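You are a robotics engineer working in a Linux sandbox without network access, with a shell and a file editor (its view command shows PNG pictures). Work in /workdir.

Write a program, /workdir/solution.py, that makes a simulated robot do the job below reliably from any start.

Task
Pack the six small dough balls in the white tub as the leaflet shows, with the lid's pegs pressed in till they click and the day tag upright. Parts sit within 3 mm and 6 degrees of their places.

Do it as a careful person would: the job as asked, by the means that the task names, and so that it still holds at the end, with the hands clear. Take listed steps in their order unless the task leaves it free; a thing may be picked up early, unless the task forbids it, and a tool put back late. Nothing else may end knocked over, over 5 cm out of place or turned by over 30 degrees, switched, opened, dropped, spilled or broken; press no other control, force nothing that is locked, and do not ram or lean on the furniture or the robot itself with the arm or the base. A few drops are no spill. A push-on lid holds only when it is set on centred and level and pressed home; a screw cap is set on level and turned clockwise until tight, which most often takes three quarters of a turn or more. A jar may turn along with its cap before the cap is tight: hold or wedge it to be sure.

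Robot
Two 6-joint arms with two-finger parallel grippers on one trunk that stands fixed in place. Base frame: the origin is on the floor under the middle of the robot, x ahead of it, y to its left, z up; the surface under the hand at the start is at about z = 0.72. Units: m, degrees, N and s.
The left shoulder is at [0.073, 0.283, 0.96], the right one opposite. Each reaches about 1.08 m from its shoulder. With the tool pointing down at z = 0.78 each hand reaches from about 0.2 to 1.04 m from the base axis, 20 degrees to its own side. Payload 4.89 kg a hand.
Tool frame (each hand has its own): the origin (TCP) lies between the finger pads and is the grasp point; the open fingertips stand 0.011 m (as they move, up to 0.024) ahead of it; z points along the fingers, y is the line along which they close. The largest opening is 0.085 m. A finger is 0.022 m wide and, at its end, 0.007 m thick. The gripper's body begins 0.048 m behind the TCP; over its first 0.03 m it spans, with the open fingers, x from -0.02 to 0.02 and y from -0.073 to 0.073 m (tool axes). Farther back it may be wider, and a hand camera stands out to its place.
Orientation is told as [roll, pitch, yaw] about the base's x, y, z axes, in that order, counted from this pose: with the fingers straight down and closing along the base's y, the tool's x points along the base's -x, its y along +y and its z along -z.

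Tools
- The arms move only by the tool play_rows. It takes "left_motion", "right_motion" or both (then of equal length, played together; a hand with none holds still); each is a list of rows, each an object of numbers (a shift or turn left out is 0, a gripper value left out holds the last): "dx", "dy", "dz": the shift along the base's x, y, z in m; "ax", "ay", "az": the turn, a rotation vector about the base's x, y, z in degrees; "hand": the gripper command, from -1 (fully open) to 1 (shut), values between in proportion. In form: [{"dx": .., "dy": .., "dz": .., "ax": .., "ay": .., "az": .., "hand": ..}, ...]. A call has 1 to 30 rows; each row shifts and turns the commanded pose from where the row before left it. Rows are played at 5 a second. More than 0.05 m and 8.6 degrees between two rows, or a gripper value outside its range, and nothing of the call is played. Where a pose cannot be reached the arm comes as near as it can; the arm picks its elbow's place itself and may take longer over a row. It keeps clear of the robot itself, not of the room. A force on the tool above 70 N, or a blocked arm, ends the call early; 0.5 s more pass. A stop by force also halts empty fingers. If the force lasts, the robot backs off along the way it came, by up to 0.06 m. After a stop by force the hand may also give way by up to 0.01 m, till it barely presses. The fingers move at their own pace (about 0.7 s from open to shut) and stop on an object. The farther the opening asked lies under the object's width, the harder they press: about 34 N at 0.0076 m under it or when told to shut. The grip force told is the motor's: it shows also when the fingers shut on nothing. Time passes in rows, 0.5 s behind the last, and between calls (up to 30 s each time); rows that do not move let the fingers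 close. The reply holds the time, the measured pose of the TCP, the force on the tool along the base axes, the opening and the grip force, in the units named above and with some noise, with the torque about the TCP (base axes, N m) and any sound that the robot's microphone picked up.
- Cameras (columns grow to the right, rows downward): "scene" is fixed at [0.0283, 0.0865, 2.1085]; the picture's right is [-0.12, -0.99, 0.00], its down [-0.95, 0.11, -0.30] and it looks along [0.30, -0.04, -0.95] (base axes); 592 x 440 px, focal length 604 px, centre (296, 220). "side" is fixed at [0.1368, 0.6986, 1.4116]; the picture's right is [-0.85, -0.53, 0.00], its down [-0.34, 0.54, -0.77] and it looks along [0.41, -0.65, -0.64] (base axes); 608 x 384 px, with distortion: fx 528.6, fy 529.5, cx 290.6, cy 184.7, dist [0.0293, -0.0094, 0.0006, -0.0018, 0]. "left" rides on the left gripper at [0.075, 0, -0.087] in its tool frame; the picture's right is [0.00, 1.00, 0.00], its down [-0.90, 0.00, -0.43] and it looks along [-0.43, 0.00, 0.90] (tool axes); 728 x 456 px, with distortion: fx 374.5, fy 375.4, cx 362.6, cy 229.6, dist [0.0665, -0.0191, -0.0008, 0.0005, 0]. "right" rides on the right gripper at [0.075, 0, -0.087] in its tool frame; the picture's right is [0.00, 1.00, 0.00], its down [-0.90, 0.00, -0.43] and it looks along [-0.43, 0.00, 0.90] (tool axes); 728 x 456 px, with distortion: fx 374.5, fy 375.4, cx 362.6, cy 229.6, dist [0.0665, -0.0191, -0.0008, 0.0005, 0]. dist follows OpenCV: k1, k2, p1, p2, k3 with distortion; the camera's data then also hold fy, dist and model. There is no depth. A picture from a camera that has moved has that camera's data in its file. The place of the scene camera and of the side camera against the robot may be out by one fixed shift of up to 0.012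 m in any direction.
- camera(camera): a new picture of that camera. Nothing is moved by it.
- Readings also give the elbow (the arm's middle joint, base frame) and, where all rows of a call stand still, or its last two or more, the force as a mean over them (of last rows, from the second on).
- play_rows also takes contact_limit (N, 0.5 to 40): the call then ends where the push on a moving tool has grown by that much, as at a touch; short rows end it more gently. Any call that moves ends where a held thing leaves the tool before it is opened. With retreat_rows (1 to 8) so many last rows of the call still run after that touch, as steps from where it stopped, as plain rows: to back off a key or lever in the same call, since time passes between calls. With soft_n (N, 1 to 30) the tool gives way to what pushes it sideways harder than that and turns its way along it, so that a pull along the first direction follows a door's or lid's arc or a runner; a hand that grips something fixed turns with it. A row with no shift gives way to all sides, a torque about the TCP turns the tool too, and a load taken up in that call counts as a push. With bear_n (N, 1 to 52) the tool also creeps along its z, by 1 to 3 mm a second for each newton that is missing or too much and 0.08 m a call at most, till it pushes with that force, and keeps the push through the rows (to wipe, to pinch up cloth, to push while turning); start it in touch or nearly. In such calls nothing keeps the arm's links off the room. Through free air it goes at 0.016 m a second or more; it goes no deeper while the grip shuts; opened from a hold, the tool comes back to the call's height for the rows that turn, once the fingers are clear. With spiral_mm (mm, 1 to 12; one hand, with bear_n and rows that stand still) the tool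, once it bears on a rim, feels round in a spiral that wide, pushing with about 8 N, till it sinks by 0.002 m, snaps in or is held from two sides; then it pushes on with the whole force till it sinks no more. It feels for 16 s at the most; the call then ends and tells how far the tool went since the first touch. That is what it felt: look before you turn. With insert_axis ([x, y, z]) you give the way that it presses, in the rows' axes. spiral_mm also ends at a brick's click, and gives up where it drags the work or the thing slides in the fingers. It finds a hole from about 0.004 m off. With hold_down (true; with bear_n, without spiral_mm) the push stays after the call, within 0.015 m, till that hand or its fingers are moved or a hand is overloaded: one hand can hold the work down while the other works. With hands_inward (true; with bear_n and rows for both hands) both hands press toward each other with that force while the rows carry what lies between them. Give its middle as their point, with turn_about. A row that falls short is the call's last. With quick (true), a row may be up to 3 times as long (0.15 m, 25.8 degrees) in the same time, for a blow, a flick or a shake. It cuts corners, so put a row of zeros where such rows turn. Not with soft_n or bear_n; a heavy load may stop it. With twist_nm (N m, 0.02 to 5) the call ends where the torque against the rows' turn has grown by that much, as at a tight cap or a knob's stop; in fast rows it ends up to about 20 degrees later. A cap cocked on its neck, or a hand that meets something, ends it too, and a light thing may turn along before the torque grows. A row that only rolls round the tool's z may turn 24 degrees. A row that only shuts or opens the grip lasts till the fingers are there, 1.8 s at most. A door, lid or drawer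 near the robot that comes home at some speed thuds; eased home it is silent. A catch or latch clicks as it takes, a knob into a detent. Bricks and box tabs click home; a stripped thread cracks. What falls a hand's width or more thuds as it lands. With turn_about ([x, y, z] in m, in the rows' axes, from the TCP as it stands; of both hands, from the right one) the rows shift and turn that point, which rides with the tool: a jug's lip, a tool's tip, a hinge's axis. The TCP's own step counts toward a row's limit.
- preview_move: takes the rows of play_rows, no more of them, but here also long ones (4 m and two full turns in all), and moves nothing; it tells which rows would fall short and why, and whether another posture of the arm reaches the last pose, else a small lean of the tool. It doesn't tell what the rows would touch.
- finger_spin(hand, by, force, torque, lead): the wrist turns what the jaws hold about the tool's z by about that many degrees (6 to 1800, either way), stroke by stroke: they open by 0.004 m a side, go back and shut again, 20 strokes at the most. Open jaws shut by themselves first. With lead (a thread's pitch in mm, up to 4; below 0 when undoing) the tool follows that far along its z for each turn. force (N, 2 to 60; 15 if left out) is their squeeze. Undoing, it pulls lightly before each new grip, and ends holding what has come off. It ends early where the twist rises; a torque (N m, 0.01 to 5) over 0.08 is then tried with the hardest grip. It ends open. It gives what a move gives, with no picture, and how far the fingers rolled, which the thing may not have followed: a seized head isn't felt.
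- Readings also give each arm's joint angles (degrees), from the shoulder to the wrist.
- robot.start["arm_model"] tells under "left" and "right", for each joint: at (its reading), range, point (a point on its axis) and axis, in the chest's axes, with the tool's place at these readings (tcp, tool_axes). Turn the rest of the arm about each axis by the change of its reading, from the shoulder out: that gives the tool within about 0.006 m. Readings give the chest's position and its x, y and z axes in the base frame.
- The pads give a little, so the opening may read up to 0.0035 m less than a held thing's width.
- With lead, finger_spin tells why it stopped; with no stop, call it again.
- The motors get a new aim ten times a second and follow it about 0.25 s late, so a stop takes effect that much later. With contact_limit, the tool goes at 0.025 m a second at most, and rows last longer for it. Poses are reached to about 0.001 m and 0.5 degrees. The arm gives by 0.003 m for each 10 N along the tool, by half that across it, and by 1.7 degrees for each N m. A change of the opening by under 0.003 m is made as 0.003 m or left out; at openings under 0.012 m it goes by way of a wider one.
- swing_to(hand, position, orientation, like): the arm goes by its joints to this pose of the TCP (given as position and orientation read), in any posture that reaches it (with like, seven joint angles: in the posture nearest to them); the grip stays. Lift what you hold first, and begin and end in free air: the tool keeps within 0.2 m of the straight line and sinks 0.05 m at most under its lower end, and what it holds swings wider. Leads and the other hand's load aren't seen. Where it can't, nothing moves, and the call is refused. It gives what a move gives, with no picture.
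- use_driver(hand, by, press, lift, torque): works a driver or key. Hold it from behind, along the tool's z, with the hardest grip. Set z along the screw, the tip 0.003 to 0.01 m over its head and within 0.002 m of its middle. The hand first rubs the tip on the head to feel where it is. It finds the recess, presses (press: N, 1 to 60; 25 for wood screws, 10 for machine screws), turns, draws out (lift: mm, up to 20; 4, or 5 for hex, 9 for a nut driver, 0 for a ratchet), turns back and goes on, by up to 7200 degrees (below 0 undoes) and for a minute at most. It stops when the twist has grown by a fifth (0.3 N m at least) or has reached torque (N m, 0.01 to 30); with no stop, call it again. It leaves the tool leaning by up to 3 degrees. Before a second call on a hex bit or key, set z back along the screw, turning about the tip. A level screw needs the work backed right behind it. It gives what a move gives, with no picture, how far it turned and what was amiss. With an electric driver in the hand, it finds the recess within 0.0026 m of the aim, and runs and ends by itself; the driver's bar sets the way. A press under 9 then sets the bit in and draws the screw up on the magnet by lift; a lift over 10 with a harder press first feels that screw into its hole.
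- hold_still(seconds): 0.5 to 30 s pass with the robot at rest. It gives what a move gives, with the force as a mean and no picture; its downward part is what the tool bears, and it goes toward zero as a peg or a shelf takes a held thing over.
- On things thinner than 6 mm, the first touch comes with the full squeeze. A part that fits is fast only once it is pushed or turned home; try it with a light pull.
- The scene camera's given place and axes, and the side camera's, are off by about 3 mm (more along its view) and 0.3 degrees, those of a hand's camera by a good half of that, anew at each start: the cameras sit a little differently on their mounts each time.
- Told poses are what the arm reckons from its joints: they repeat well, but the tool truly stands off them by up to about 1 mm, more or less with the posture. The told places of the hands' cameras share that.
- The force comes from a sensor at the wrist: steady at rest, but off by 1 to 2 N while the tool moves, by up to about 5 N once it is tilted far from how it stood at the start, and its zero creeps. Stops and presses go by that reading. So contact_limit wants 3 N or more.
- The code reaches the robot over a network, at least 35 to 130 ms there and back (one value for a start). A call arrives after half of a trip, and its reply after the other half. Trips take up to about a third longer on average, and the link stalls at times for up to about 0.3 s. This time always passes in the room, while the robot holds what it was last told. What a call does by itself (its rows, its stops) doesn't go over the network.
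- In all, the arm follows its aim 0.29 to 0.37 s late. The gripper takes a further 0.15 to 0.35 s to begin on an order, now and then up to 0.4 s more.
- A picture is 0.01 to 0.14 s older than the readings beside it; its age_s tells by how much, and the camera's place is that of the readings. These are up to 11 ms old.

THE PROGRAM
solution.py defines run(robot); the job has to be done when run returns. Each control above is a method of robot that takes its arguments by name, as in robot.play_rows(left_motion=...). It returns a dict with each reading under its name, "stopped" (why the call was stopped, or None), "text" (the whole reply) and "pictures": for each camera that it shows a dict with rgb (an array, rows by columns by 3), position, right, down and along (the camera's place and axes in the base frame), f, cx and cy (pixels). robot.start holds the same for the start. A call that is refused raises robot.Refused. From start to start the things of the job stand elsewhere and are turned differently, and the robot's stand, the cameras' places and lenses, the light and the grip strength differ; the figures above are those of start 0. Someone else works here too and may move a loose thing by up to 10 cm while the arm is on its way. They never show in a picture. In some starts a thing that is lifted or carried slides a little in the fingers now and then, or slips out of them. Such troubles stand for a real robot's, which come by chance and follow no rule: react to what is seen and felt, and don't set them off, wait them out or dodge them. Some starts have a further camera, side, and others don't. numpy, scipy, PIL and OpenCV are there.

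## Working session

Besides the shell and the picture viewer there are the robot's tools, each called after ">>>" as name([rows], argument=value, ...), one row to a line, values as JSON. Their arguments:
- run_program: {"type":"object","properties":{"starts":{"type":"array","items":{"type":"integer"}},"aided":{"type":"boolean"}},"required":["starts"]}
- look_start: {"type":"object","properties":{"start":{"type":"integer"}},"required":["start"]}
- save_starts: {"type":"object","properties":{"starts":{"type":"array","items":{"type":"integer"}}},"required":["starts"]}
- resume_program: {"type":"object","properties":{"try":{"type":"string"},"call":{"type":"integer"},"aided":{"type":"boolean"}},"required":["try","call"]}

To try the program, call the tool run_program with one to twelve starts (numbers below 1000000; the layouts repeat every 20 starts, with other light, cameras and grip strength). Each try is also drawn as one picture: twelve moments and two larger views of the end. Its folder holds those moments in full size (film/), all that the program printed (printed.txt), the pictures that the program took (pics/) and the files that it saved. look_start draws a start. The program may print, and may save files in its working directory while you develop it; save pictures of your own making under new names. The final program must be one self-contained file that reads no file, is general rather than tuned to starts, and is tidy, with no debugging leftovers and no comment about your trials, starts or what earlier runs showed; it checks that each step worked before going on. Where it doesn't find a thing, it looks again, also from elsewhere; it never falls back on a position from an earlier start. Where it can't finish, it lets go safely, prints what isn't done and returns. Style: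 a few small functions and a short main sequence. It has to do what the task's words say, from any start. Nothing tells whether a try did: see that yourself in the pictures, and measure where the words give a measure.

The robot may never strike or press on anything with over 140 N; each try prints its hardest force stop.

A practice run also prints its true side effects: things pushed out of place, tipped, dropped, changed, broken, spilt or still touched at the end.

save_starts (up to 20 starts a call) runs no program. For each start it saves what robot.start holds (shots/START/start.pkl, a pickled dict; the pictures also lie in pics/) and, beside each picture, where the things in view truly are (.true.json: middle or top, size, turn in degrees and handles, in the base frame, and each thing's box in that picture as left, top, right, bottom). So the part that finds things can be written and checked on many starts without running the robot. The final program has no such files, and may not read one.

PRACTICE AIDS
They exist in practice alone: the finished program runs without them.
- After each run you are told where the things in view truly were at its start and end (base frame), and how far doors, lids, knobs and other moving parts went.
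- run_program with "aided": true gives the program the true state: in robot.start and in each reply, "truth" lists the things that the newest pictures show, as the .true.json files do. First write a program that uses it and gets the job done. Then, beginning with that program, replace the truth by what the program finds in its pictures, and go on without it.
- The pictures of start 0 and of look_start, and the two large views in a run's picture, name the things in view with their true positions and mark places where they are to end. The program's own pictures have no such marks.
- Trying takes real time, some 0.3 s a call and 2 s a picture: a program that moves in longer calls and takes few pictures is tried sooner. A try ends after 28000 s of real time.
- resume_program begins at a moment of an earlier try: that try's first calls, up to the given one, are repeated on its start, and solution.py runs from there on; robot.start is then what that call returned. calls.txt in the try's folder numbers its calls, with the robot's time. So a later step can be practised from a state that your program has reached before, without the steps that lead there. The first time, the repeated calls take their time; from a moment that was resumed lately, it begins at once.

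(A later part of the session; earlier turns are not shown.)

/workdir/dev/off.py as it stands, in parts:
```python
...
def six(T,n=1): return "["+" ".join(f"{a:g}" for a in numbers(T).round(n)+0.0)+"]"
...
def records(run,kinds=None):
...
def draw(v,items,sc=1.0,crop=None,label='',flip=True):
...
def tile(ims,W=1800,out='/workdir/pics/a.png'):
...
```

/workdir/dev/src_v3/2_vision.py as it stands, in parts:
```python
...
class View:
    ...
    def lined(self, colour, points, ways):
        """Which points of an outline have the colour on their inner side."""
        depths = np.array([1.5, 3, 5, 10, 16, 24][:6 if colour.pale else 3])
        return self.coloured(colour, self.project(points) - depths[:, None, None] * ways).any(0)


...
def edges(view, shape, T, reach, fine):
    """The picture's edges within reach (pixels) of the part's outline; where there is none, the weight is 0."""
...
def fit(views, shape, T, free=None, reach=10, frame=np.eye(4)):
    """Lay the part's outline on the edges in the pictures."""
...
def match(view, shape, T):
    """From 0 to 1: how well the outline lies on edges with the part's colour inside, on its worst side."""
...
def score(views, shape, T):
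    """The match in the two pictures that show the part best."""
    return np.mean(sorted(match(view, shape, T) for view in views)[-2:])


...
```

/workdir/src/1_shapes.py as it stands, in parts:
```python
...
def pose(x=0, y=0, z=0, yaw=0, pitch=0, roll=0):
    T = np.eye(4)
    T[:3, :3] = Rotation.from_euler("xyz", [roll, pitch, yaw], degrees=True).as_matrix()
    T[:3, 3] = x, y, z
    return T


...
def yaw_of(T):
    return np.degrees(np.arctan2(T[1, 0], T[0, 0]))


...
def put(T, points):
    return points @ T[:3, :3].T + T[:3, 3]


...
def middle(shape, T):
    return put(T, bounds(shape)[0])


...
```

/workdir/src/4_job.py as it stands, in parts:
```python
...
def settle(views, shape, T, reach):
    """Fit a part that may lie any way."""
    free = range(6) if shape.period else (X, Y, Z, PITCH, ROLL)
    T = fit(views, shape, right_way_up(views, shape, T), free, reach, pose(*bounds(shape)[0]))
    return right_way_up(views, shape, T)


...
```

View /workdir/pics/a.png

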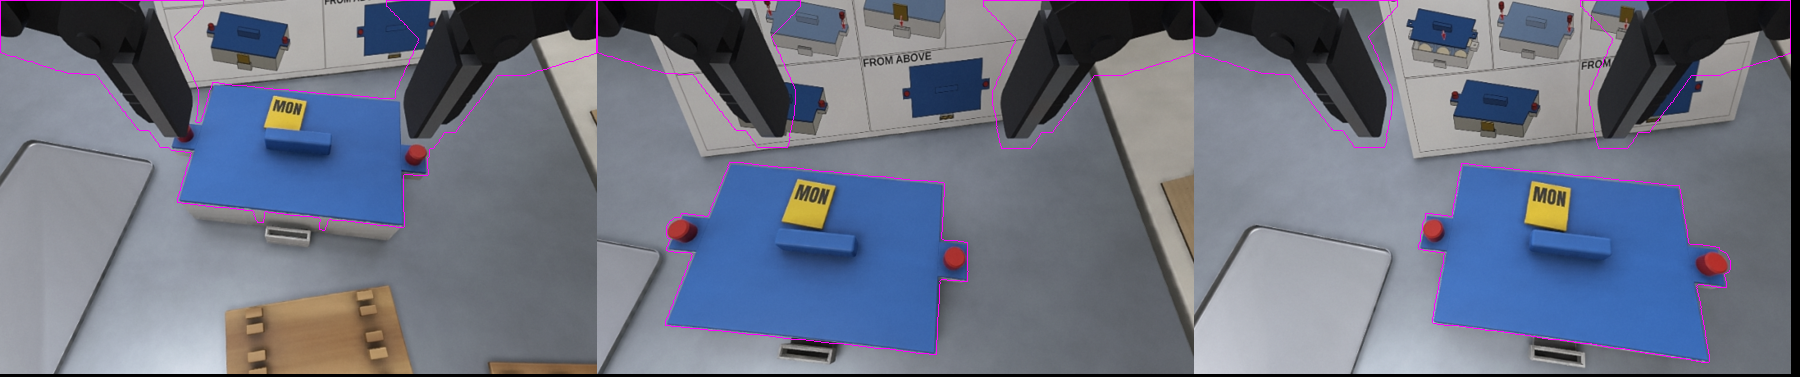

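```bash
cd /workdir; for s in 0 1 2 4 6 9 10 13; do echo "== $s: " $(grep "depth" runs/021_start$s/log.txt | sed 's/[][]/ /g' | awk '{printf "%s ", $4}'); done; grep -h "in hand\|coax" runs/021*/log.txt | cut -c1-150; grep -h "inspect" runs/021*/log.txt | grep FREE | cut -c1-170
```

```text
== 0:  -0.1 -0. 0.2 -0.3 0. 0.8 0.1 0. -0.2 -0.3 -1.4 -1.3 14.4 -0.3
== 1:  0.3 0.3 0. 0.2 0.1 -0.1 0.3 0.1 0.1 -0.2 -3. -1.8 14.7
== 2:  -0.1 -0.1 0.2 0.3 0.6 0.2 0.2 -0.1 -0.1 -0.5 -1.9 -1.4 -0.1
== 4:  -0. -0.1 -0.1 0. -0.2 -0.5 -0.1 -0.4 -0.3 0.1 -1.7 -0.9 14.9 0.6
== 6:  0.3 0.2 0.4 -0.1 0.1 -0.4 0.1 2.3 0.2 0.3 -1.3 -1.6 15.2 15.4 15.3 14.9 15.8 15.7 14.8 15.2 16.5 0.2
== 9:  -0.1 0.1 0.5 -0.2 0.3 0. 0.8 0.2 0.1 -0.1
== 10:  -0.2 0.2 0.2 0.5 0.1 0.2 0.5 0.3 0.4 -0.2 -2.3 -2.4 -0.5
== 13:  0.1 0.2 0.3 -0.4 -0.3 -0.2 -0.7 0. -0.1 0. -0.5
  in hand 1.7 [ 0.5 -0.   0.4] 2.7 1.0 | true in hand [ 0.1 -0.8 -0. ] tilt 0
  in hand 0.8 [ 0.  -0.   0.1] 0.5 0.35 | true in hand [-0.5  1.  -0.1] tilt 49
    coax 3.3 1.6 [-0.2 -0.3  1.7]
    coax 0.5 1.3 [-0.3  0.   0.8]
  in hand 0.9 [ 0.6 -0.   0.5] 0.2 0.96 | true in hand [ 1.1 -0.1 -0.2] tilt 1
  in hand 1.2 [ 0.6 -0.   0.6] 0.9 1.0 | true in hand [-0.4 -0.6  0.2] tilt 0
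  in hand 0.6 [ 0.6 -0.   0. ] -0.1 1.0 | true in hand [ 0.3  0.4 -0.1] tilt 0
  in hand 0.8 [0.7 0.  0.2] -0.2 1.0 | true in hand [-0.3 -0.  -0.8] tilt 0
  in hand 0.8 [ 0.3 -0.   0.5] -0.9 1.0 | true in hand [ 0.1 -0.3 -0. ] tilt 1
  in hand 0.6 [ 0.5 -0.   0. ] 0.1 1.0 | true in hand [ 0.1 -0.8 -0.1] tilt 0
  in hand 1.3 [ 0.8 -0.   0.7] 0.7 1.0 | true in hand [-0.2 -0.1 -0.3] tilt 0
  inspect short divider [479 -96.6 740.6 98.8 -0.2 -91.9] FREE 39.5 [0.17 0.95] | true-seen [-0.2  0.2 -0. ] tilt 90
  inspect short divider [477.1 -97.9 739.6 -81.8 0.2 86.6] FREE 37.3 [0.24 0.86] | true-seen [-0.3  0.4 -0.6] tilt 90
  inspect short divider [455.1 -23.6 724.7 -0.3 0.1 -1.4] FREE 1.1 [0.82 0.97] | true-seen [ 2.8 -0.8 -0.7] tilt 1
  inspect lid [454.3 13.8 764.9 -89.7 -0.1 -0.3] FREE 0.6 [0.81 0.94] | true-seen [1.6 0.2 0.1] tilt 0
  inspect day tag [366.1 13.3 730.3 -89.6 -0.2 -0.8] FREE 6.7 [0.39 0.84] | true-seen [ 1.6 -0.4 -0.3] tilt 0
  inspect dough ball [358.5 172.3 757.4 55.8 6.5 177.6] FREE 65.7 [0.02 0.65] | true-seen [ 1.  -0.3  0.5] tilt 0
  inspect short divider [467.2 30.4 724.7 4 0.1 -0.1] FREE 30.8 [0.26 0.94] | true-seen [ 1.8  0.6 -0.7] tilt 0
  inspect short divider [446.8 -34.9 724.2 2.1 0.1 0] FREE 6.0 [0.26 0.66] | true-seen [ 2.2 -0.1 -0.2] tilt 0
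  inspect long divider [469.3 -77.5 726.1 -81.1 0 0.5] FREE 0.3 [0.66 0.83] | true-seen [-0.2  0.5 -0.1] tilt 0
  inspect short divider [634.8 -90.5 723.8 3.8 -0.2 0.1] FREE 9.7 [0.34 0.63] | true-seen [-0.8  0.6  0.2] tilt 0
  inspect short divider [398.3 -88.1 726.4 99.1 -0.1 7.9] FREE 4.4 [0.39 0.9 ] | true-seen [-0.6  0.7 -0.2] tilt 8
  inspect dough ball [673.7 299 723.9 83.5 62.4 168.6] FREE 67.4 [0.03 0.  ] | true-seen [-18.4 -22.9  24.9] tilt 0
  inspect dough ball [651.2 147.7 726.7 0.1 -5.3 -5.8] FREE 6.2 [0.62 0.94] | true-seen [0.4 0.6 0.4] tilt 11
  inspect peg [390.5 -230.1 723.5 0 -0.5 0.2] FREE 1.6 [0.86 0.98] | true-seen [-1.3  0.2  1.7] tilt 0
  inspect peg [391.7 -274.1 723.6 0 0 -1] FREE 1.6 [0.85 0.98] | true-seen [-0.7  0.9  1.6] tilt 0
  inspect day tag [540.2 -33.8 756.5 154.8 89.3 -118.3] FREE 58.4 [0.01 0.8 ] | true-seen [-0.4 -3.2 -3.3] tilt 0
  inspect day tag [669.2 755.3 720.3 93.3 11.5 -81.8] FREE 48.8 [0.11 0.28] | true-seen [-105.5 -814.6   29.5] tilt 0
  inspect day tag [540.7 -59.9 730.3 -86.6 0.1 -0.4] FREE 5.4 [0.31 0.87] | true-seen [ 0.1 -0.1 -0.3] tilt 0
  inspect long divider [455.2 -130.5 723.9 -85.7 -0.2 0.1] FREE 0.4 [0.78 0.93] | true-seen [0.8 0.4 0.1] tilt 0
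  inspect short divider [243.2 -137.9 726.9 -86.4 0 -7.7] FREE 4.5 [0.4 0.9] | true-seen [ 0.5  0.7 -0.7] tilt 8
```

```bash
cd /workdir; cat > /tmp/a.py <<'E'
exec(open('dev/off.py').read())
ims=[]
for run in ['021_start10','021_start6','021_start2','021_start4']:
    for k,(views,shape,T) in records(run,['inspect']):
        if shape.name not in('day tag','short divider') or T[2,3]>725.5 and shape.name!='day tag' or (shape.name=='day tag' and T[2,3]<729): continue
        xyz=fit(views, shape, T, (X, Y, Z), 16)
        free = settle(views, shape, xyz, 6)
        level = fit(views, shape, pose(*middle(shape, free)[:2], T[2, 3], yaw_of(free)), reach=6)
        near = fit(views, shape, T, reach=4)
        sc=[round(score(views,shape,P),2) for P in (T,xyz,free,level,near)]
        print(run,shape.name,six(T),six(xyz),six(free),six(level),six(near),sc)
        if sc[3]<0.35 and len(ims)<8: ims+=[draw(v,[(shape,T),(shape,xyz),(shape,level)],2 if shape.name=='day tag' else 1,(440,400)) for v in views]
tile(ims)
E
python /tmp/a.py
```

```text
021_start10 short divider [457.7 -23.6 724 -0.2 0 0] [457.1 -22.8 724.6 -0.2 0 0] [455.1 -23.6 724.7 -0.3 0.1 -1.4] [455.6 -23 724 -0.2 0 0] [457.1 -23 724 -0.2 0 0] [0.81, 0.58, 0.97, 0.82, 0.59]
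021_start10 short divider [457 49 724 -0.2 0 0] [454.2 49.9 724.5 -0.2 0 0] [454 49.9 724.5 -0.2 0 0] [454.3 49.9 724 -0.2 0 0] [456.1 49.8 724 -0.2 0 0] [0.69, 0.96, 0.95, 0.94, 0.9]
021_start10 day tag [366.7 13.7 730 -89.7 0 0] [366.6 13.7 730.3 -89.7 0 0] [366.6 36.6 753.2 -13.5 89.5 76.1] [366.8 13.7 730 -13.4 0 0] [366.6 13.6 730 -89.6 0 0] [0.97, 0.92, 0.05, 0.01, 0.95]
021_start6 short divider [635 -90.4 724 4.1 0 0] [634.7 -90.5 723.8 4.1 0 0] [634.8 -90.5 723.8 3.8 -0.2 0.1] [644.4 -89.9 724 3.8 0 0] [644.2 -89.9 724 3.8 0 0] [0.64, 0.64, 0.63, 0.34, 0.33]
021_start6 short divider [628.7 -19 724 3.7 0 0] [629.2 -19.1 723.6 3.7 0 0] [628.1 -19.1 723.6 3.7 -0.2 0.1] [628.1 -19.2 724 3.8 0 0] [628.1 -19.2 724 3.8 0 0] [0.82, 0.94, 0.85, 0.86, 0.87]
021_start6 day tag [543.6 -60.6 730 -86.1 0 0] [541.8 -60.3 730.3 -86.1 0 0] [540.2 -33.8 756.5 154.8 89.3 -118.3] [541.9 -55.7 730 154.5 0 0] [541.8 -60.3 730 -86.5 0 0] [0.2, 0.83, 0.8, 0.01, 0.8]
021_start2 short divider [475.9 -42 724 3.9 0 0] [473.7 -42.2 724.4 3.9 0 0] [473.8 -42.3 724.3 3.9 0.1 0] [473.8 -42.2 724 3.8 0 0] [474.4 -42.2 724 3.8 0 0] [0.78, 0.94, 0.96, 0.94, 0.87]
021_start2 short divider [469.6 29.7 724 3.6 0 0] [468.5 30.4 724.8 3.6 0 0] [467.2 30.4 724.7 4 0.1 -0.1] [436.6 28.3 724 4 0 0] [468.4 30.4 724 4.1 0 0] [0.55, 0.62, 0.94, 0.26, 0.82]
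021_start2 day tag [381.9 -12.8 730 -85.6 0 0] [382.6 -13.1 730.5 -85.6 0 0] [382.8 -16.2 779.5 94.7 -0.2 179.5] [382.8 -13 730 94.5 0 0] [382.6 -12.9 730 -85.3 0 0] [0.63, 0.77, 0.0, 0.78, 0.77]
021_start4 short divider [449.4 -34.3 724 1.7 0 0] [447.9 -34.9 724.4 1.7 0 0] [446.8 -34.9 724.2 2.1 0.1 0] [440.8 -35.1 724 2.1 0 0] [441.7 -35.1 724 2.1 0 0] [0.58, 0.6, 0.66, 0.26, 0.26]
021_start4 short divider [446.9 37.5 724 1.6 0 0] [444.2 37.4 724.7 1.6 0 0] [444.4 37.4 724.7 1.8 0 -0.1] [444.7 37.4 724 1.9 0 0] [431.1 37 724 1.8 0 0] [0.64, 0.77, 0.73, 0.69, 0.24]
021_start4 day tag [359.4 -1.6 730 -88.2 0 0] [359.5 -1.2 730 -88.2 0 0] [359.6 -4.3 779 91.7 -0.2 179.5] [359.5 -1.2 730 91.7 0 0] [359.5 -1.2 730 -88.3 0 0] [0.71, 0.75, 0.0, 0.74, 0.77]
```

View /workdir/pics/a.png

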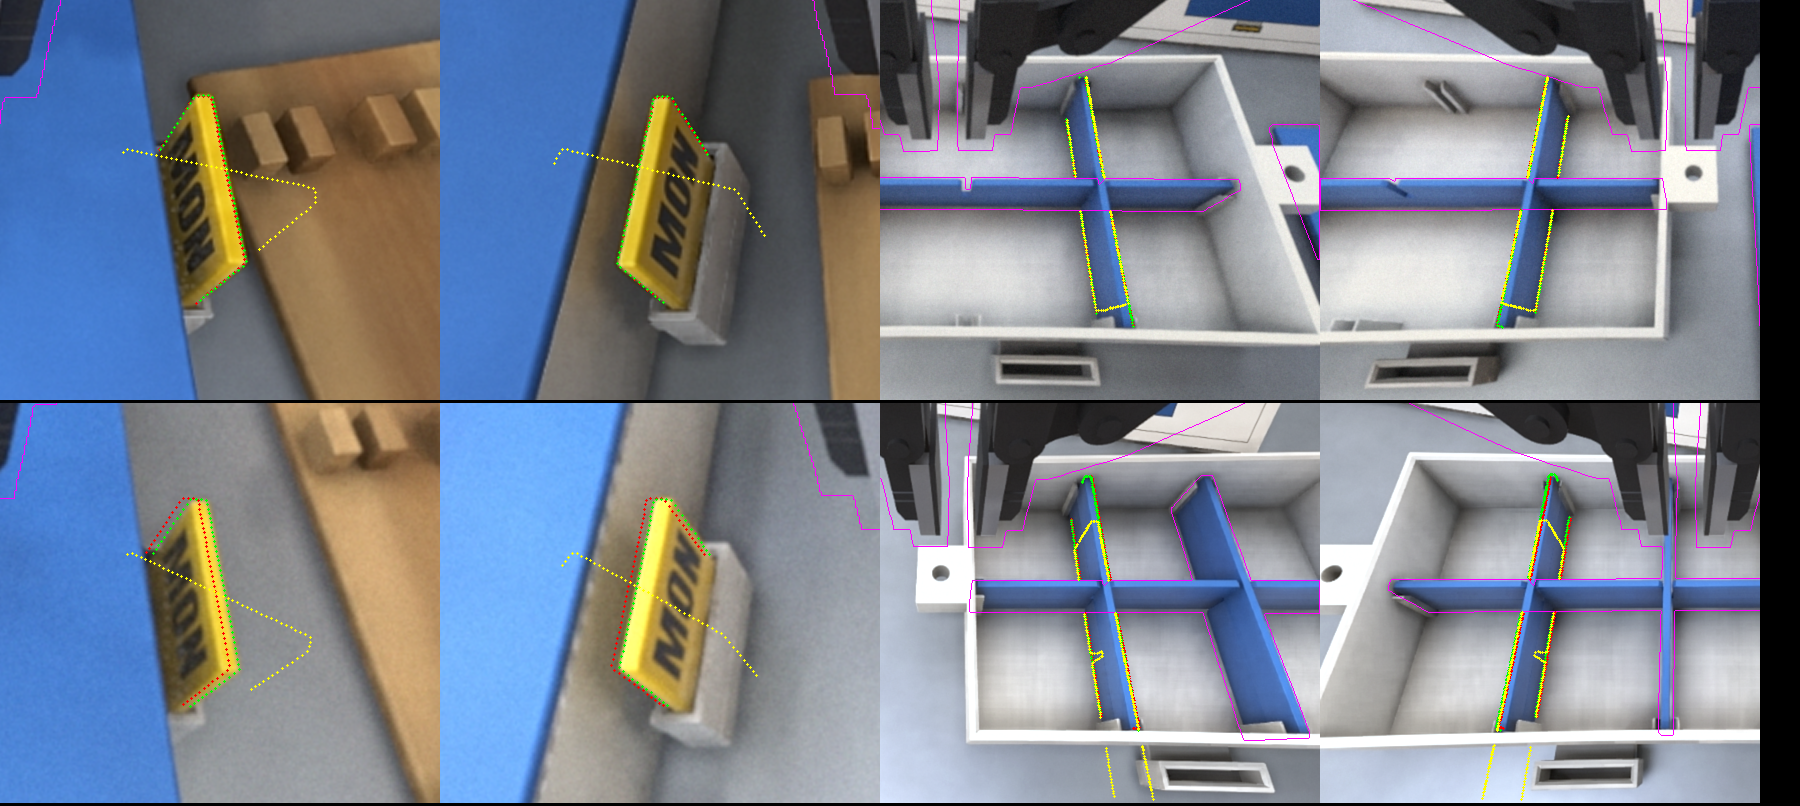

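```bash
cd /workdir; grep -A42 -m1 "FAILED" runs/021_start1/log.txt | cut -c1-200; cat > /tmp/a.py <<'E'
exec(open('dev/off.py').read())
def agree(view,shape,T):
    found=edges(view,shape,T,6,True)
    good=found.weight*(abs(found.offset)<1.2+1.5*view.f[0]/(view.T[2,3]-770))*view.lined(shape.colour,put(T,found.points),found.ways)
    return round(good.mean(),2) if len(good) else -1,len(good)
import collections
ims=[];seen=collections.Counter()
for run in ['021_start10','021_start6','021_start2']:
    for k,(views,shape,T,part) in records(run,['glance']):
        v=views[0]
        print(part.name,agree(v,shape,T),round(match(v,shape,T),2),'|',[agree(v,shape,T@pose(*d))[0] for d in((30,0),(-30,0),(0,30),(0,-30))],[round(match(v,shape,T@pose(*d)),2) for d in((30,0),(-30,0),(0,30),(0,-30))])
        seen[part.name]+=1
        if seen[part.name]<=(3 if part.name=='dough ball' else 1) or seen[part.name]==2 and part.name=='peg': ims.append(draw(v,[(shape,T)],0.8))
tile(ims)
E
python /tmp/a.py
```

```text
FAILED it is not between the fingers [479 -118 829 99 0 0] 176.1 | since grasp 5.2 s 66 mm
  ranked tub 0.93[676 -79 720 -96 0 0]
  tub [ 0.03 -0.16 -0.02] 0.93
 SURVEY short divider [ 479. -118.]
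  ranked lid 0.97[639 -321 720 -179 0 0]
  ranked short divider 0.53[441 -104 726 -81 0 0]
  ranked dough ball 0.75[648 147 724 0 0 0] 0.73[569 162 724 0 0 0] 0.72[490 177 724 0 0 0] 0.71[584 241 724 0 0 0] 0.43[504 254 724 0 0 0] 0.38[663 226 724 0 0 0]
  ranked peg 1.00[455 -316 725 0 0 0] 0.97[455 -273 725 0 0 0]
  ranked day tag 0.63[456 -370 725 -90 0 0]
  fallen:
  ranked short divider 0.96[479 -97 740 99 0 -90]
  inspect short divider [479 -96.6 740.6 98.8 -0.2 -91.9] FREE 39.5 [0.17 0.95] | true-seen [-0.2  0.2 -0. ] tilt 90
  options right 0
  options left 0
FAILED no hand can get at the short divider [430 600 1051 0 0 0] 219.8 
  ranked tub 0.89[677 -79 720 -96 0 0]
  tub [0.49 0.2  0.03] 0.89
 SURVEY short divider [430. 600.]
  ranked dough ball 0.69[584 240 724 0 0 0] 0.60[505 255 724 0 0 0]
  fallen:
  inspect short divider [440.6 -104.5 726 -81.3 0 0] level 0.3 [0.51 0.5 ] | true-seen [0.4 0.5 0. ] tilt 0
  options left 30 13[-20 0 38 0 0 0] 13[20 0 38 0 0 0]
  tub [0.15 0.3  0.01] 0.96
  last look [0 0 0 0 0 0] 0.7 0.99 | true-seen [0.4 0.5 0. ] tilt 0
    ! left row 13 (left hand): the force on the tool changed by as muc [] [437.8 -84 766.4 -81.6 -0.1 0.1] [ 0.5 -1.1  1.2] 16.5
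    felt [437.8 -84 766.4 -81.6 -0.1 0.1] [0.2 0.7 2.7] [ 0.5 -1.1  1.2]
  gripped 0 4.0 30.8 [ 0.2 -1.1  0.7]
    weight 1.4 short divider
    ! left row 28 (left hand): the force on the tool changed by as muc [] [651.4 -112.5 764.9 -6.3 -0.2 -0.2] [ 0.1 -0.1  1.5] 4.0
    felt [651.4 -112.5 764.9 -6.3 -0.2 -0.2] [0.1 0.3 5.3] [ 0.1 -0.1  1.5]
    depth [-0.9  0.4  0.3] False
  tub [-0.19 -1.33 -0.29] 0.78
  inspect short divider [670.8 -114.9 724 -6.6 0 0] level 0.1 [0.95 0.89] | true-seen [1.2 0.9 0. ] tilt 0
  SITS? [-0.5 -0.1  0. ] 0.1
STEP short divider 297.5
  ranked short divider 0.37[194 -358 726 -53 0 0] 0.32[478 -91 726 -81 0 0]
 SURVEY short divider [478. -91.]
  ranked lid 0.92[639 -321 720 -179 0 0]
  ranked dough ball 0.90[569 161 724 0 0 0] 0.74[490 176 724 0 0 0] 0.74[663 225 724 0 0 0] 0.69[584 240 724 0 0 0] 0.42[506 260 724 0 0 0] 0.34[648 147 724 0 0 0]
  fallen:
  ranked short divider 0.95[477 -98 740 -82 0 88]
  inspect short divider [477.1 -97.9 739.6 -81.8 0.2 86.6] FREE 37.3 [0.24 0.86] | true-seen [-0.3  0.4 -0.6] tilt 90
  options left 38 112[28 18 17 0 0 -90] 113[-28 18 17 0 0 -90]
long divider (0.91, 246) 0.76 | [0.82, 0.53, 0.08, 0.15] [0.22, 0.25, 0.01, 0.03]
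short divider (0.98, 335) 0.94 | [0.2, 0.29, 0.13, 0.22] [0.07, 0.09, 0.09, 0.11]
short divider (0.97, 337) 0.93 | [0.36, 0.23, 0.13, 0.22] [0.1, 0.08, 0.08, 0.11]
dough ball (0.96, 214) 0.9 | [0.41, 0.53, 0.09, 0.16] [0.14, 0.0, 0.0, 0.0]
dough ball (0.93, 288) 0.83 | [0.48, 0.84, 0.04, 0.18] [0.14, 0.0, 0.03, 0.0]
dough ball (0.89, 273) 0.75 | [0.38, 0.51, 0.15, 0.26] [0.14, 0.16, 0.11, 0.0]
dough ball (0.94, 469) 0.8 | [0.45, 0.58, 0.2, 0.11] [0.14, 0.14, 0.08, 0.08]
dough ball (0.73, 330) 0.54 | [0.34, 0.27, 0.1, 0.07] [0.14, 0.1, 0.06, 0.0]
dough ball (0.78, 395) 0.54 | [0.5, 0.38, 0.22, 0.04] [0.15, 0.13, 0.05, 0.01]
lid (-1, 0) 0.0 | [-1, -1, 0.0, 0.02] [0.0, 0.0, 0.0, 0.0]
peg (0.91, 254) 0.95 | [0.39, 0.43, 0.11, 0.11] [0.2, 0.22, 0.07, 0.07]
peg (0.96, 185) 0.95 | [0.53, 0.65, 0.12, 0.08] [0.13, 0.22, 0.14, 0.05]
day tag (0.83, 76) 0.0 | [0.41, 0.41, 0.0, 0.08] [0.0, 0.0, 0.0, 0.08]
long divider (0.82, 238) 0.37 | [0.79, 0.51, 0.13, 0.17] [0.22, 0.24, 0.02, 0.04]
short divider (0.94, 579) 0.86 | [0.36, 0.46, 0.12, 0.26] [0.12, 0.12, 0.09, 0.11]
short divider (0.94, 600) 0.83 | [0.51, 0.37, 0.12, 0.24] [0.17, 0.11, 0.09, 0.1]
dough ball (0.98, 216) 0.89 | [0.42, 0.53, 0.17, 0.2] [0.15, 0.0, 0.0, 0.0]
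dough ball (0.93, 295) 0.87 | [0.5, 0.9, 0.07, 0.13] [0.17, 0.0, 0.04, 0.0]
dough ball (0.88, 281) 0.76 | [0.4, 0.55, 0.23, 0.29] [0.15, 0.17, 0.18, 0.0]
dough ball (0.87, 498) 0.67 | [0.51, 0.65, 0.2, 0.04] [0.17, 0.18, 0.18, 0.03]
dough ball (0.81, 334) 0.66 | [0.36, 0.27, 0.21, 0.15] [0.16, 0.11, 0.09, 0.0]
dough ball (0.86, 384) 0.73 | [0.53, 0.38, 0.26, 0.06] [0.21, 0.14, 0.07, 0.02]
lid (-1, 0) 0.0 | [-1, -1, 0.06, 0.17] [0.0, 0.0, 0.0, 0.0]
peg (0.89, 295) 0.93 | [0.5, 0.48, 0.08, 0.11] [0.25, 0.17, 0.09, 0.05]
peg (0.91, 279) 0.96 | [0.47, 0.48, 0.09, 0.11] [0.22, 0.26, 0.07, 0.05]
day tag (0.85, 303) 0.93 | [0.53, 0.54, 0.23, 0.09] [0.21, 0.22, 0.0, 0.08]
day tag (0.86, 302) 0.94 | [0.53, 0.54, 0.31, 0.09] [0.22, 0.22, 0.0, 0.09]
day tag (0.87, 300) 0.96 | [0.58, 0.56, 0.26, 0.09] [0.22, 0.22, 0.0, 0.09]
day tag (0.86, 303) 0.94 | [0.54, 0.56, 0.27, 0.09] [0.22, 0.22, 0.0, 0.08]
day tag (0.91, 302) 0.96 | [0.58, 0.6, 0.3, 0.09] [0.22, 0.22, 0.0, 0.08]
day tag (0.9, 296) 0.96 | [0.55, 0.57, 0.25, 0.1] [0.22, 0.22, 0.0, 0.09]
day tag (0.88, 301) 0.98 | [0.53, 0.57, 0.28, 0.09] [0.22, 0.22, 0.0, 0.08]
day tag (0.9, 303) 0.96 | [0.58, 0.59, 0.29, 0.09] [0.22, 0.22, 0.0, 0.08]
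day tag (0.96, 301) 0.94 | [0.6, 0.61, 0.29, 0.09] [0.22, 0.22, 0.0, 0.08]
day tag (0.79, 304) 0.91 | [0.46, 0.48, 0.29, 0.09] [0.21, 0.21, 0.0, 0.08]
long divider (0.81, 247) 0.41 | [0.73, 0.49, 0.16, 0.03] [0.19, 0.2, 0.04, 0.0]
short divider (0.97, 594) 0.93 | [0.36, 0.45, 0.11, 0.23] [0.13, 0.13, 0.08, 0.1]
short divider (0.89, 585) 0.51 | [0.43, 0.3, 0.11, 0.24] [0.05, 0.03, 0.08, 0.09]
dough ball (0.97, 204) 0.0 | [0.42, 0.51, 0.16, 0.12] [0.15, 0.0, 0.0, 0.0]
dough ball (0.95, 271) 0.92 | [0.48, 0.92, 0.1, 0.13] [0.15, 0.0, 0.05, 0.0]
dough ball (0.93, 255) 0.81 | [0.37, 0.55, 0.22, 0.2] [0.14, 0.18, 0.14, 0.0]
dough ball (0.96, 451) 0.76 | [0.47, 0.6, 0.12, 0.08] [0.16, 0.17, 0.05, 0.07]
dough ball (0.77, 298) 0.63 | [0.31, 0.27, 0.16, 0.06] [0.16, 0.1, 0.06, 0.0]
dough ball (0.81, 396) 0.68 | [0.49, 0.36, 0.19, 0.04] [0.16, 0.12, 0.04, 0.02]
lid (-1, 0) 0.0 | [-1, -1, 0.17, 0.02] [0.0, 0.0, 0.0, 0.0]
peg (0.9, 203) 0.92 | [0.6, 0.48, 0.15, 0.08] [0.0, 0.12, 0.13, 0.06]
peg (0.86, 296) 0.84 | [0.51, 0.47, 0.1, 0.12] [0.23, 0.23, 0.07, 0.05]
day tag (0.91, 79) 0.0 | [0.45, 0.44, 0.0, 0.08] [0.0, 0.0, 0.0, 0.1]
```

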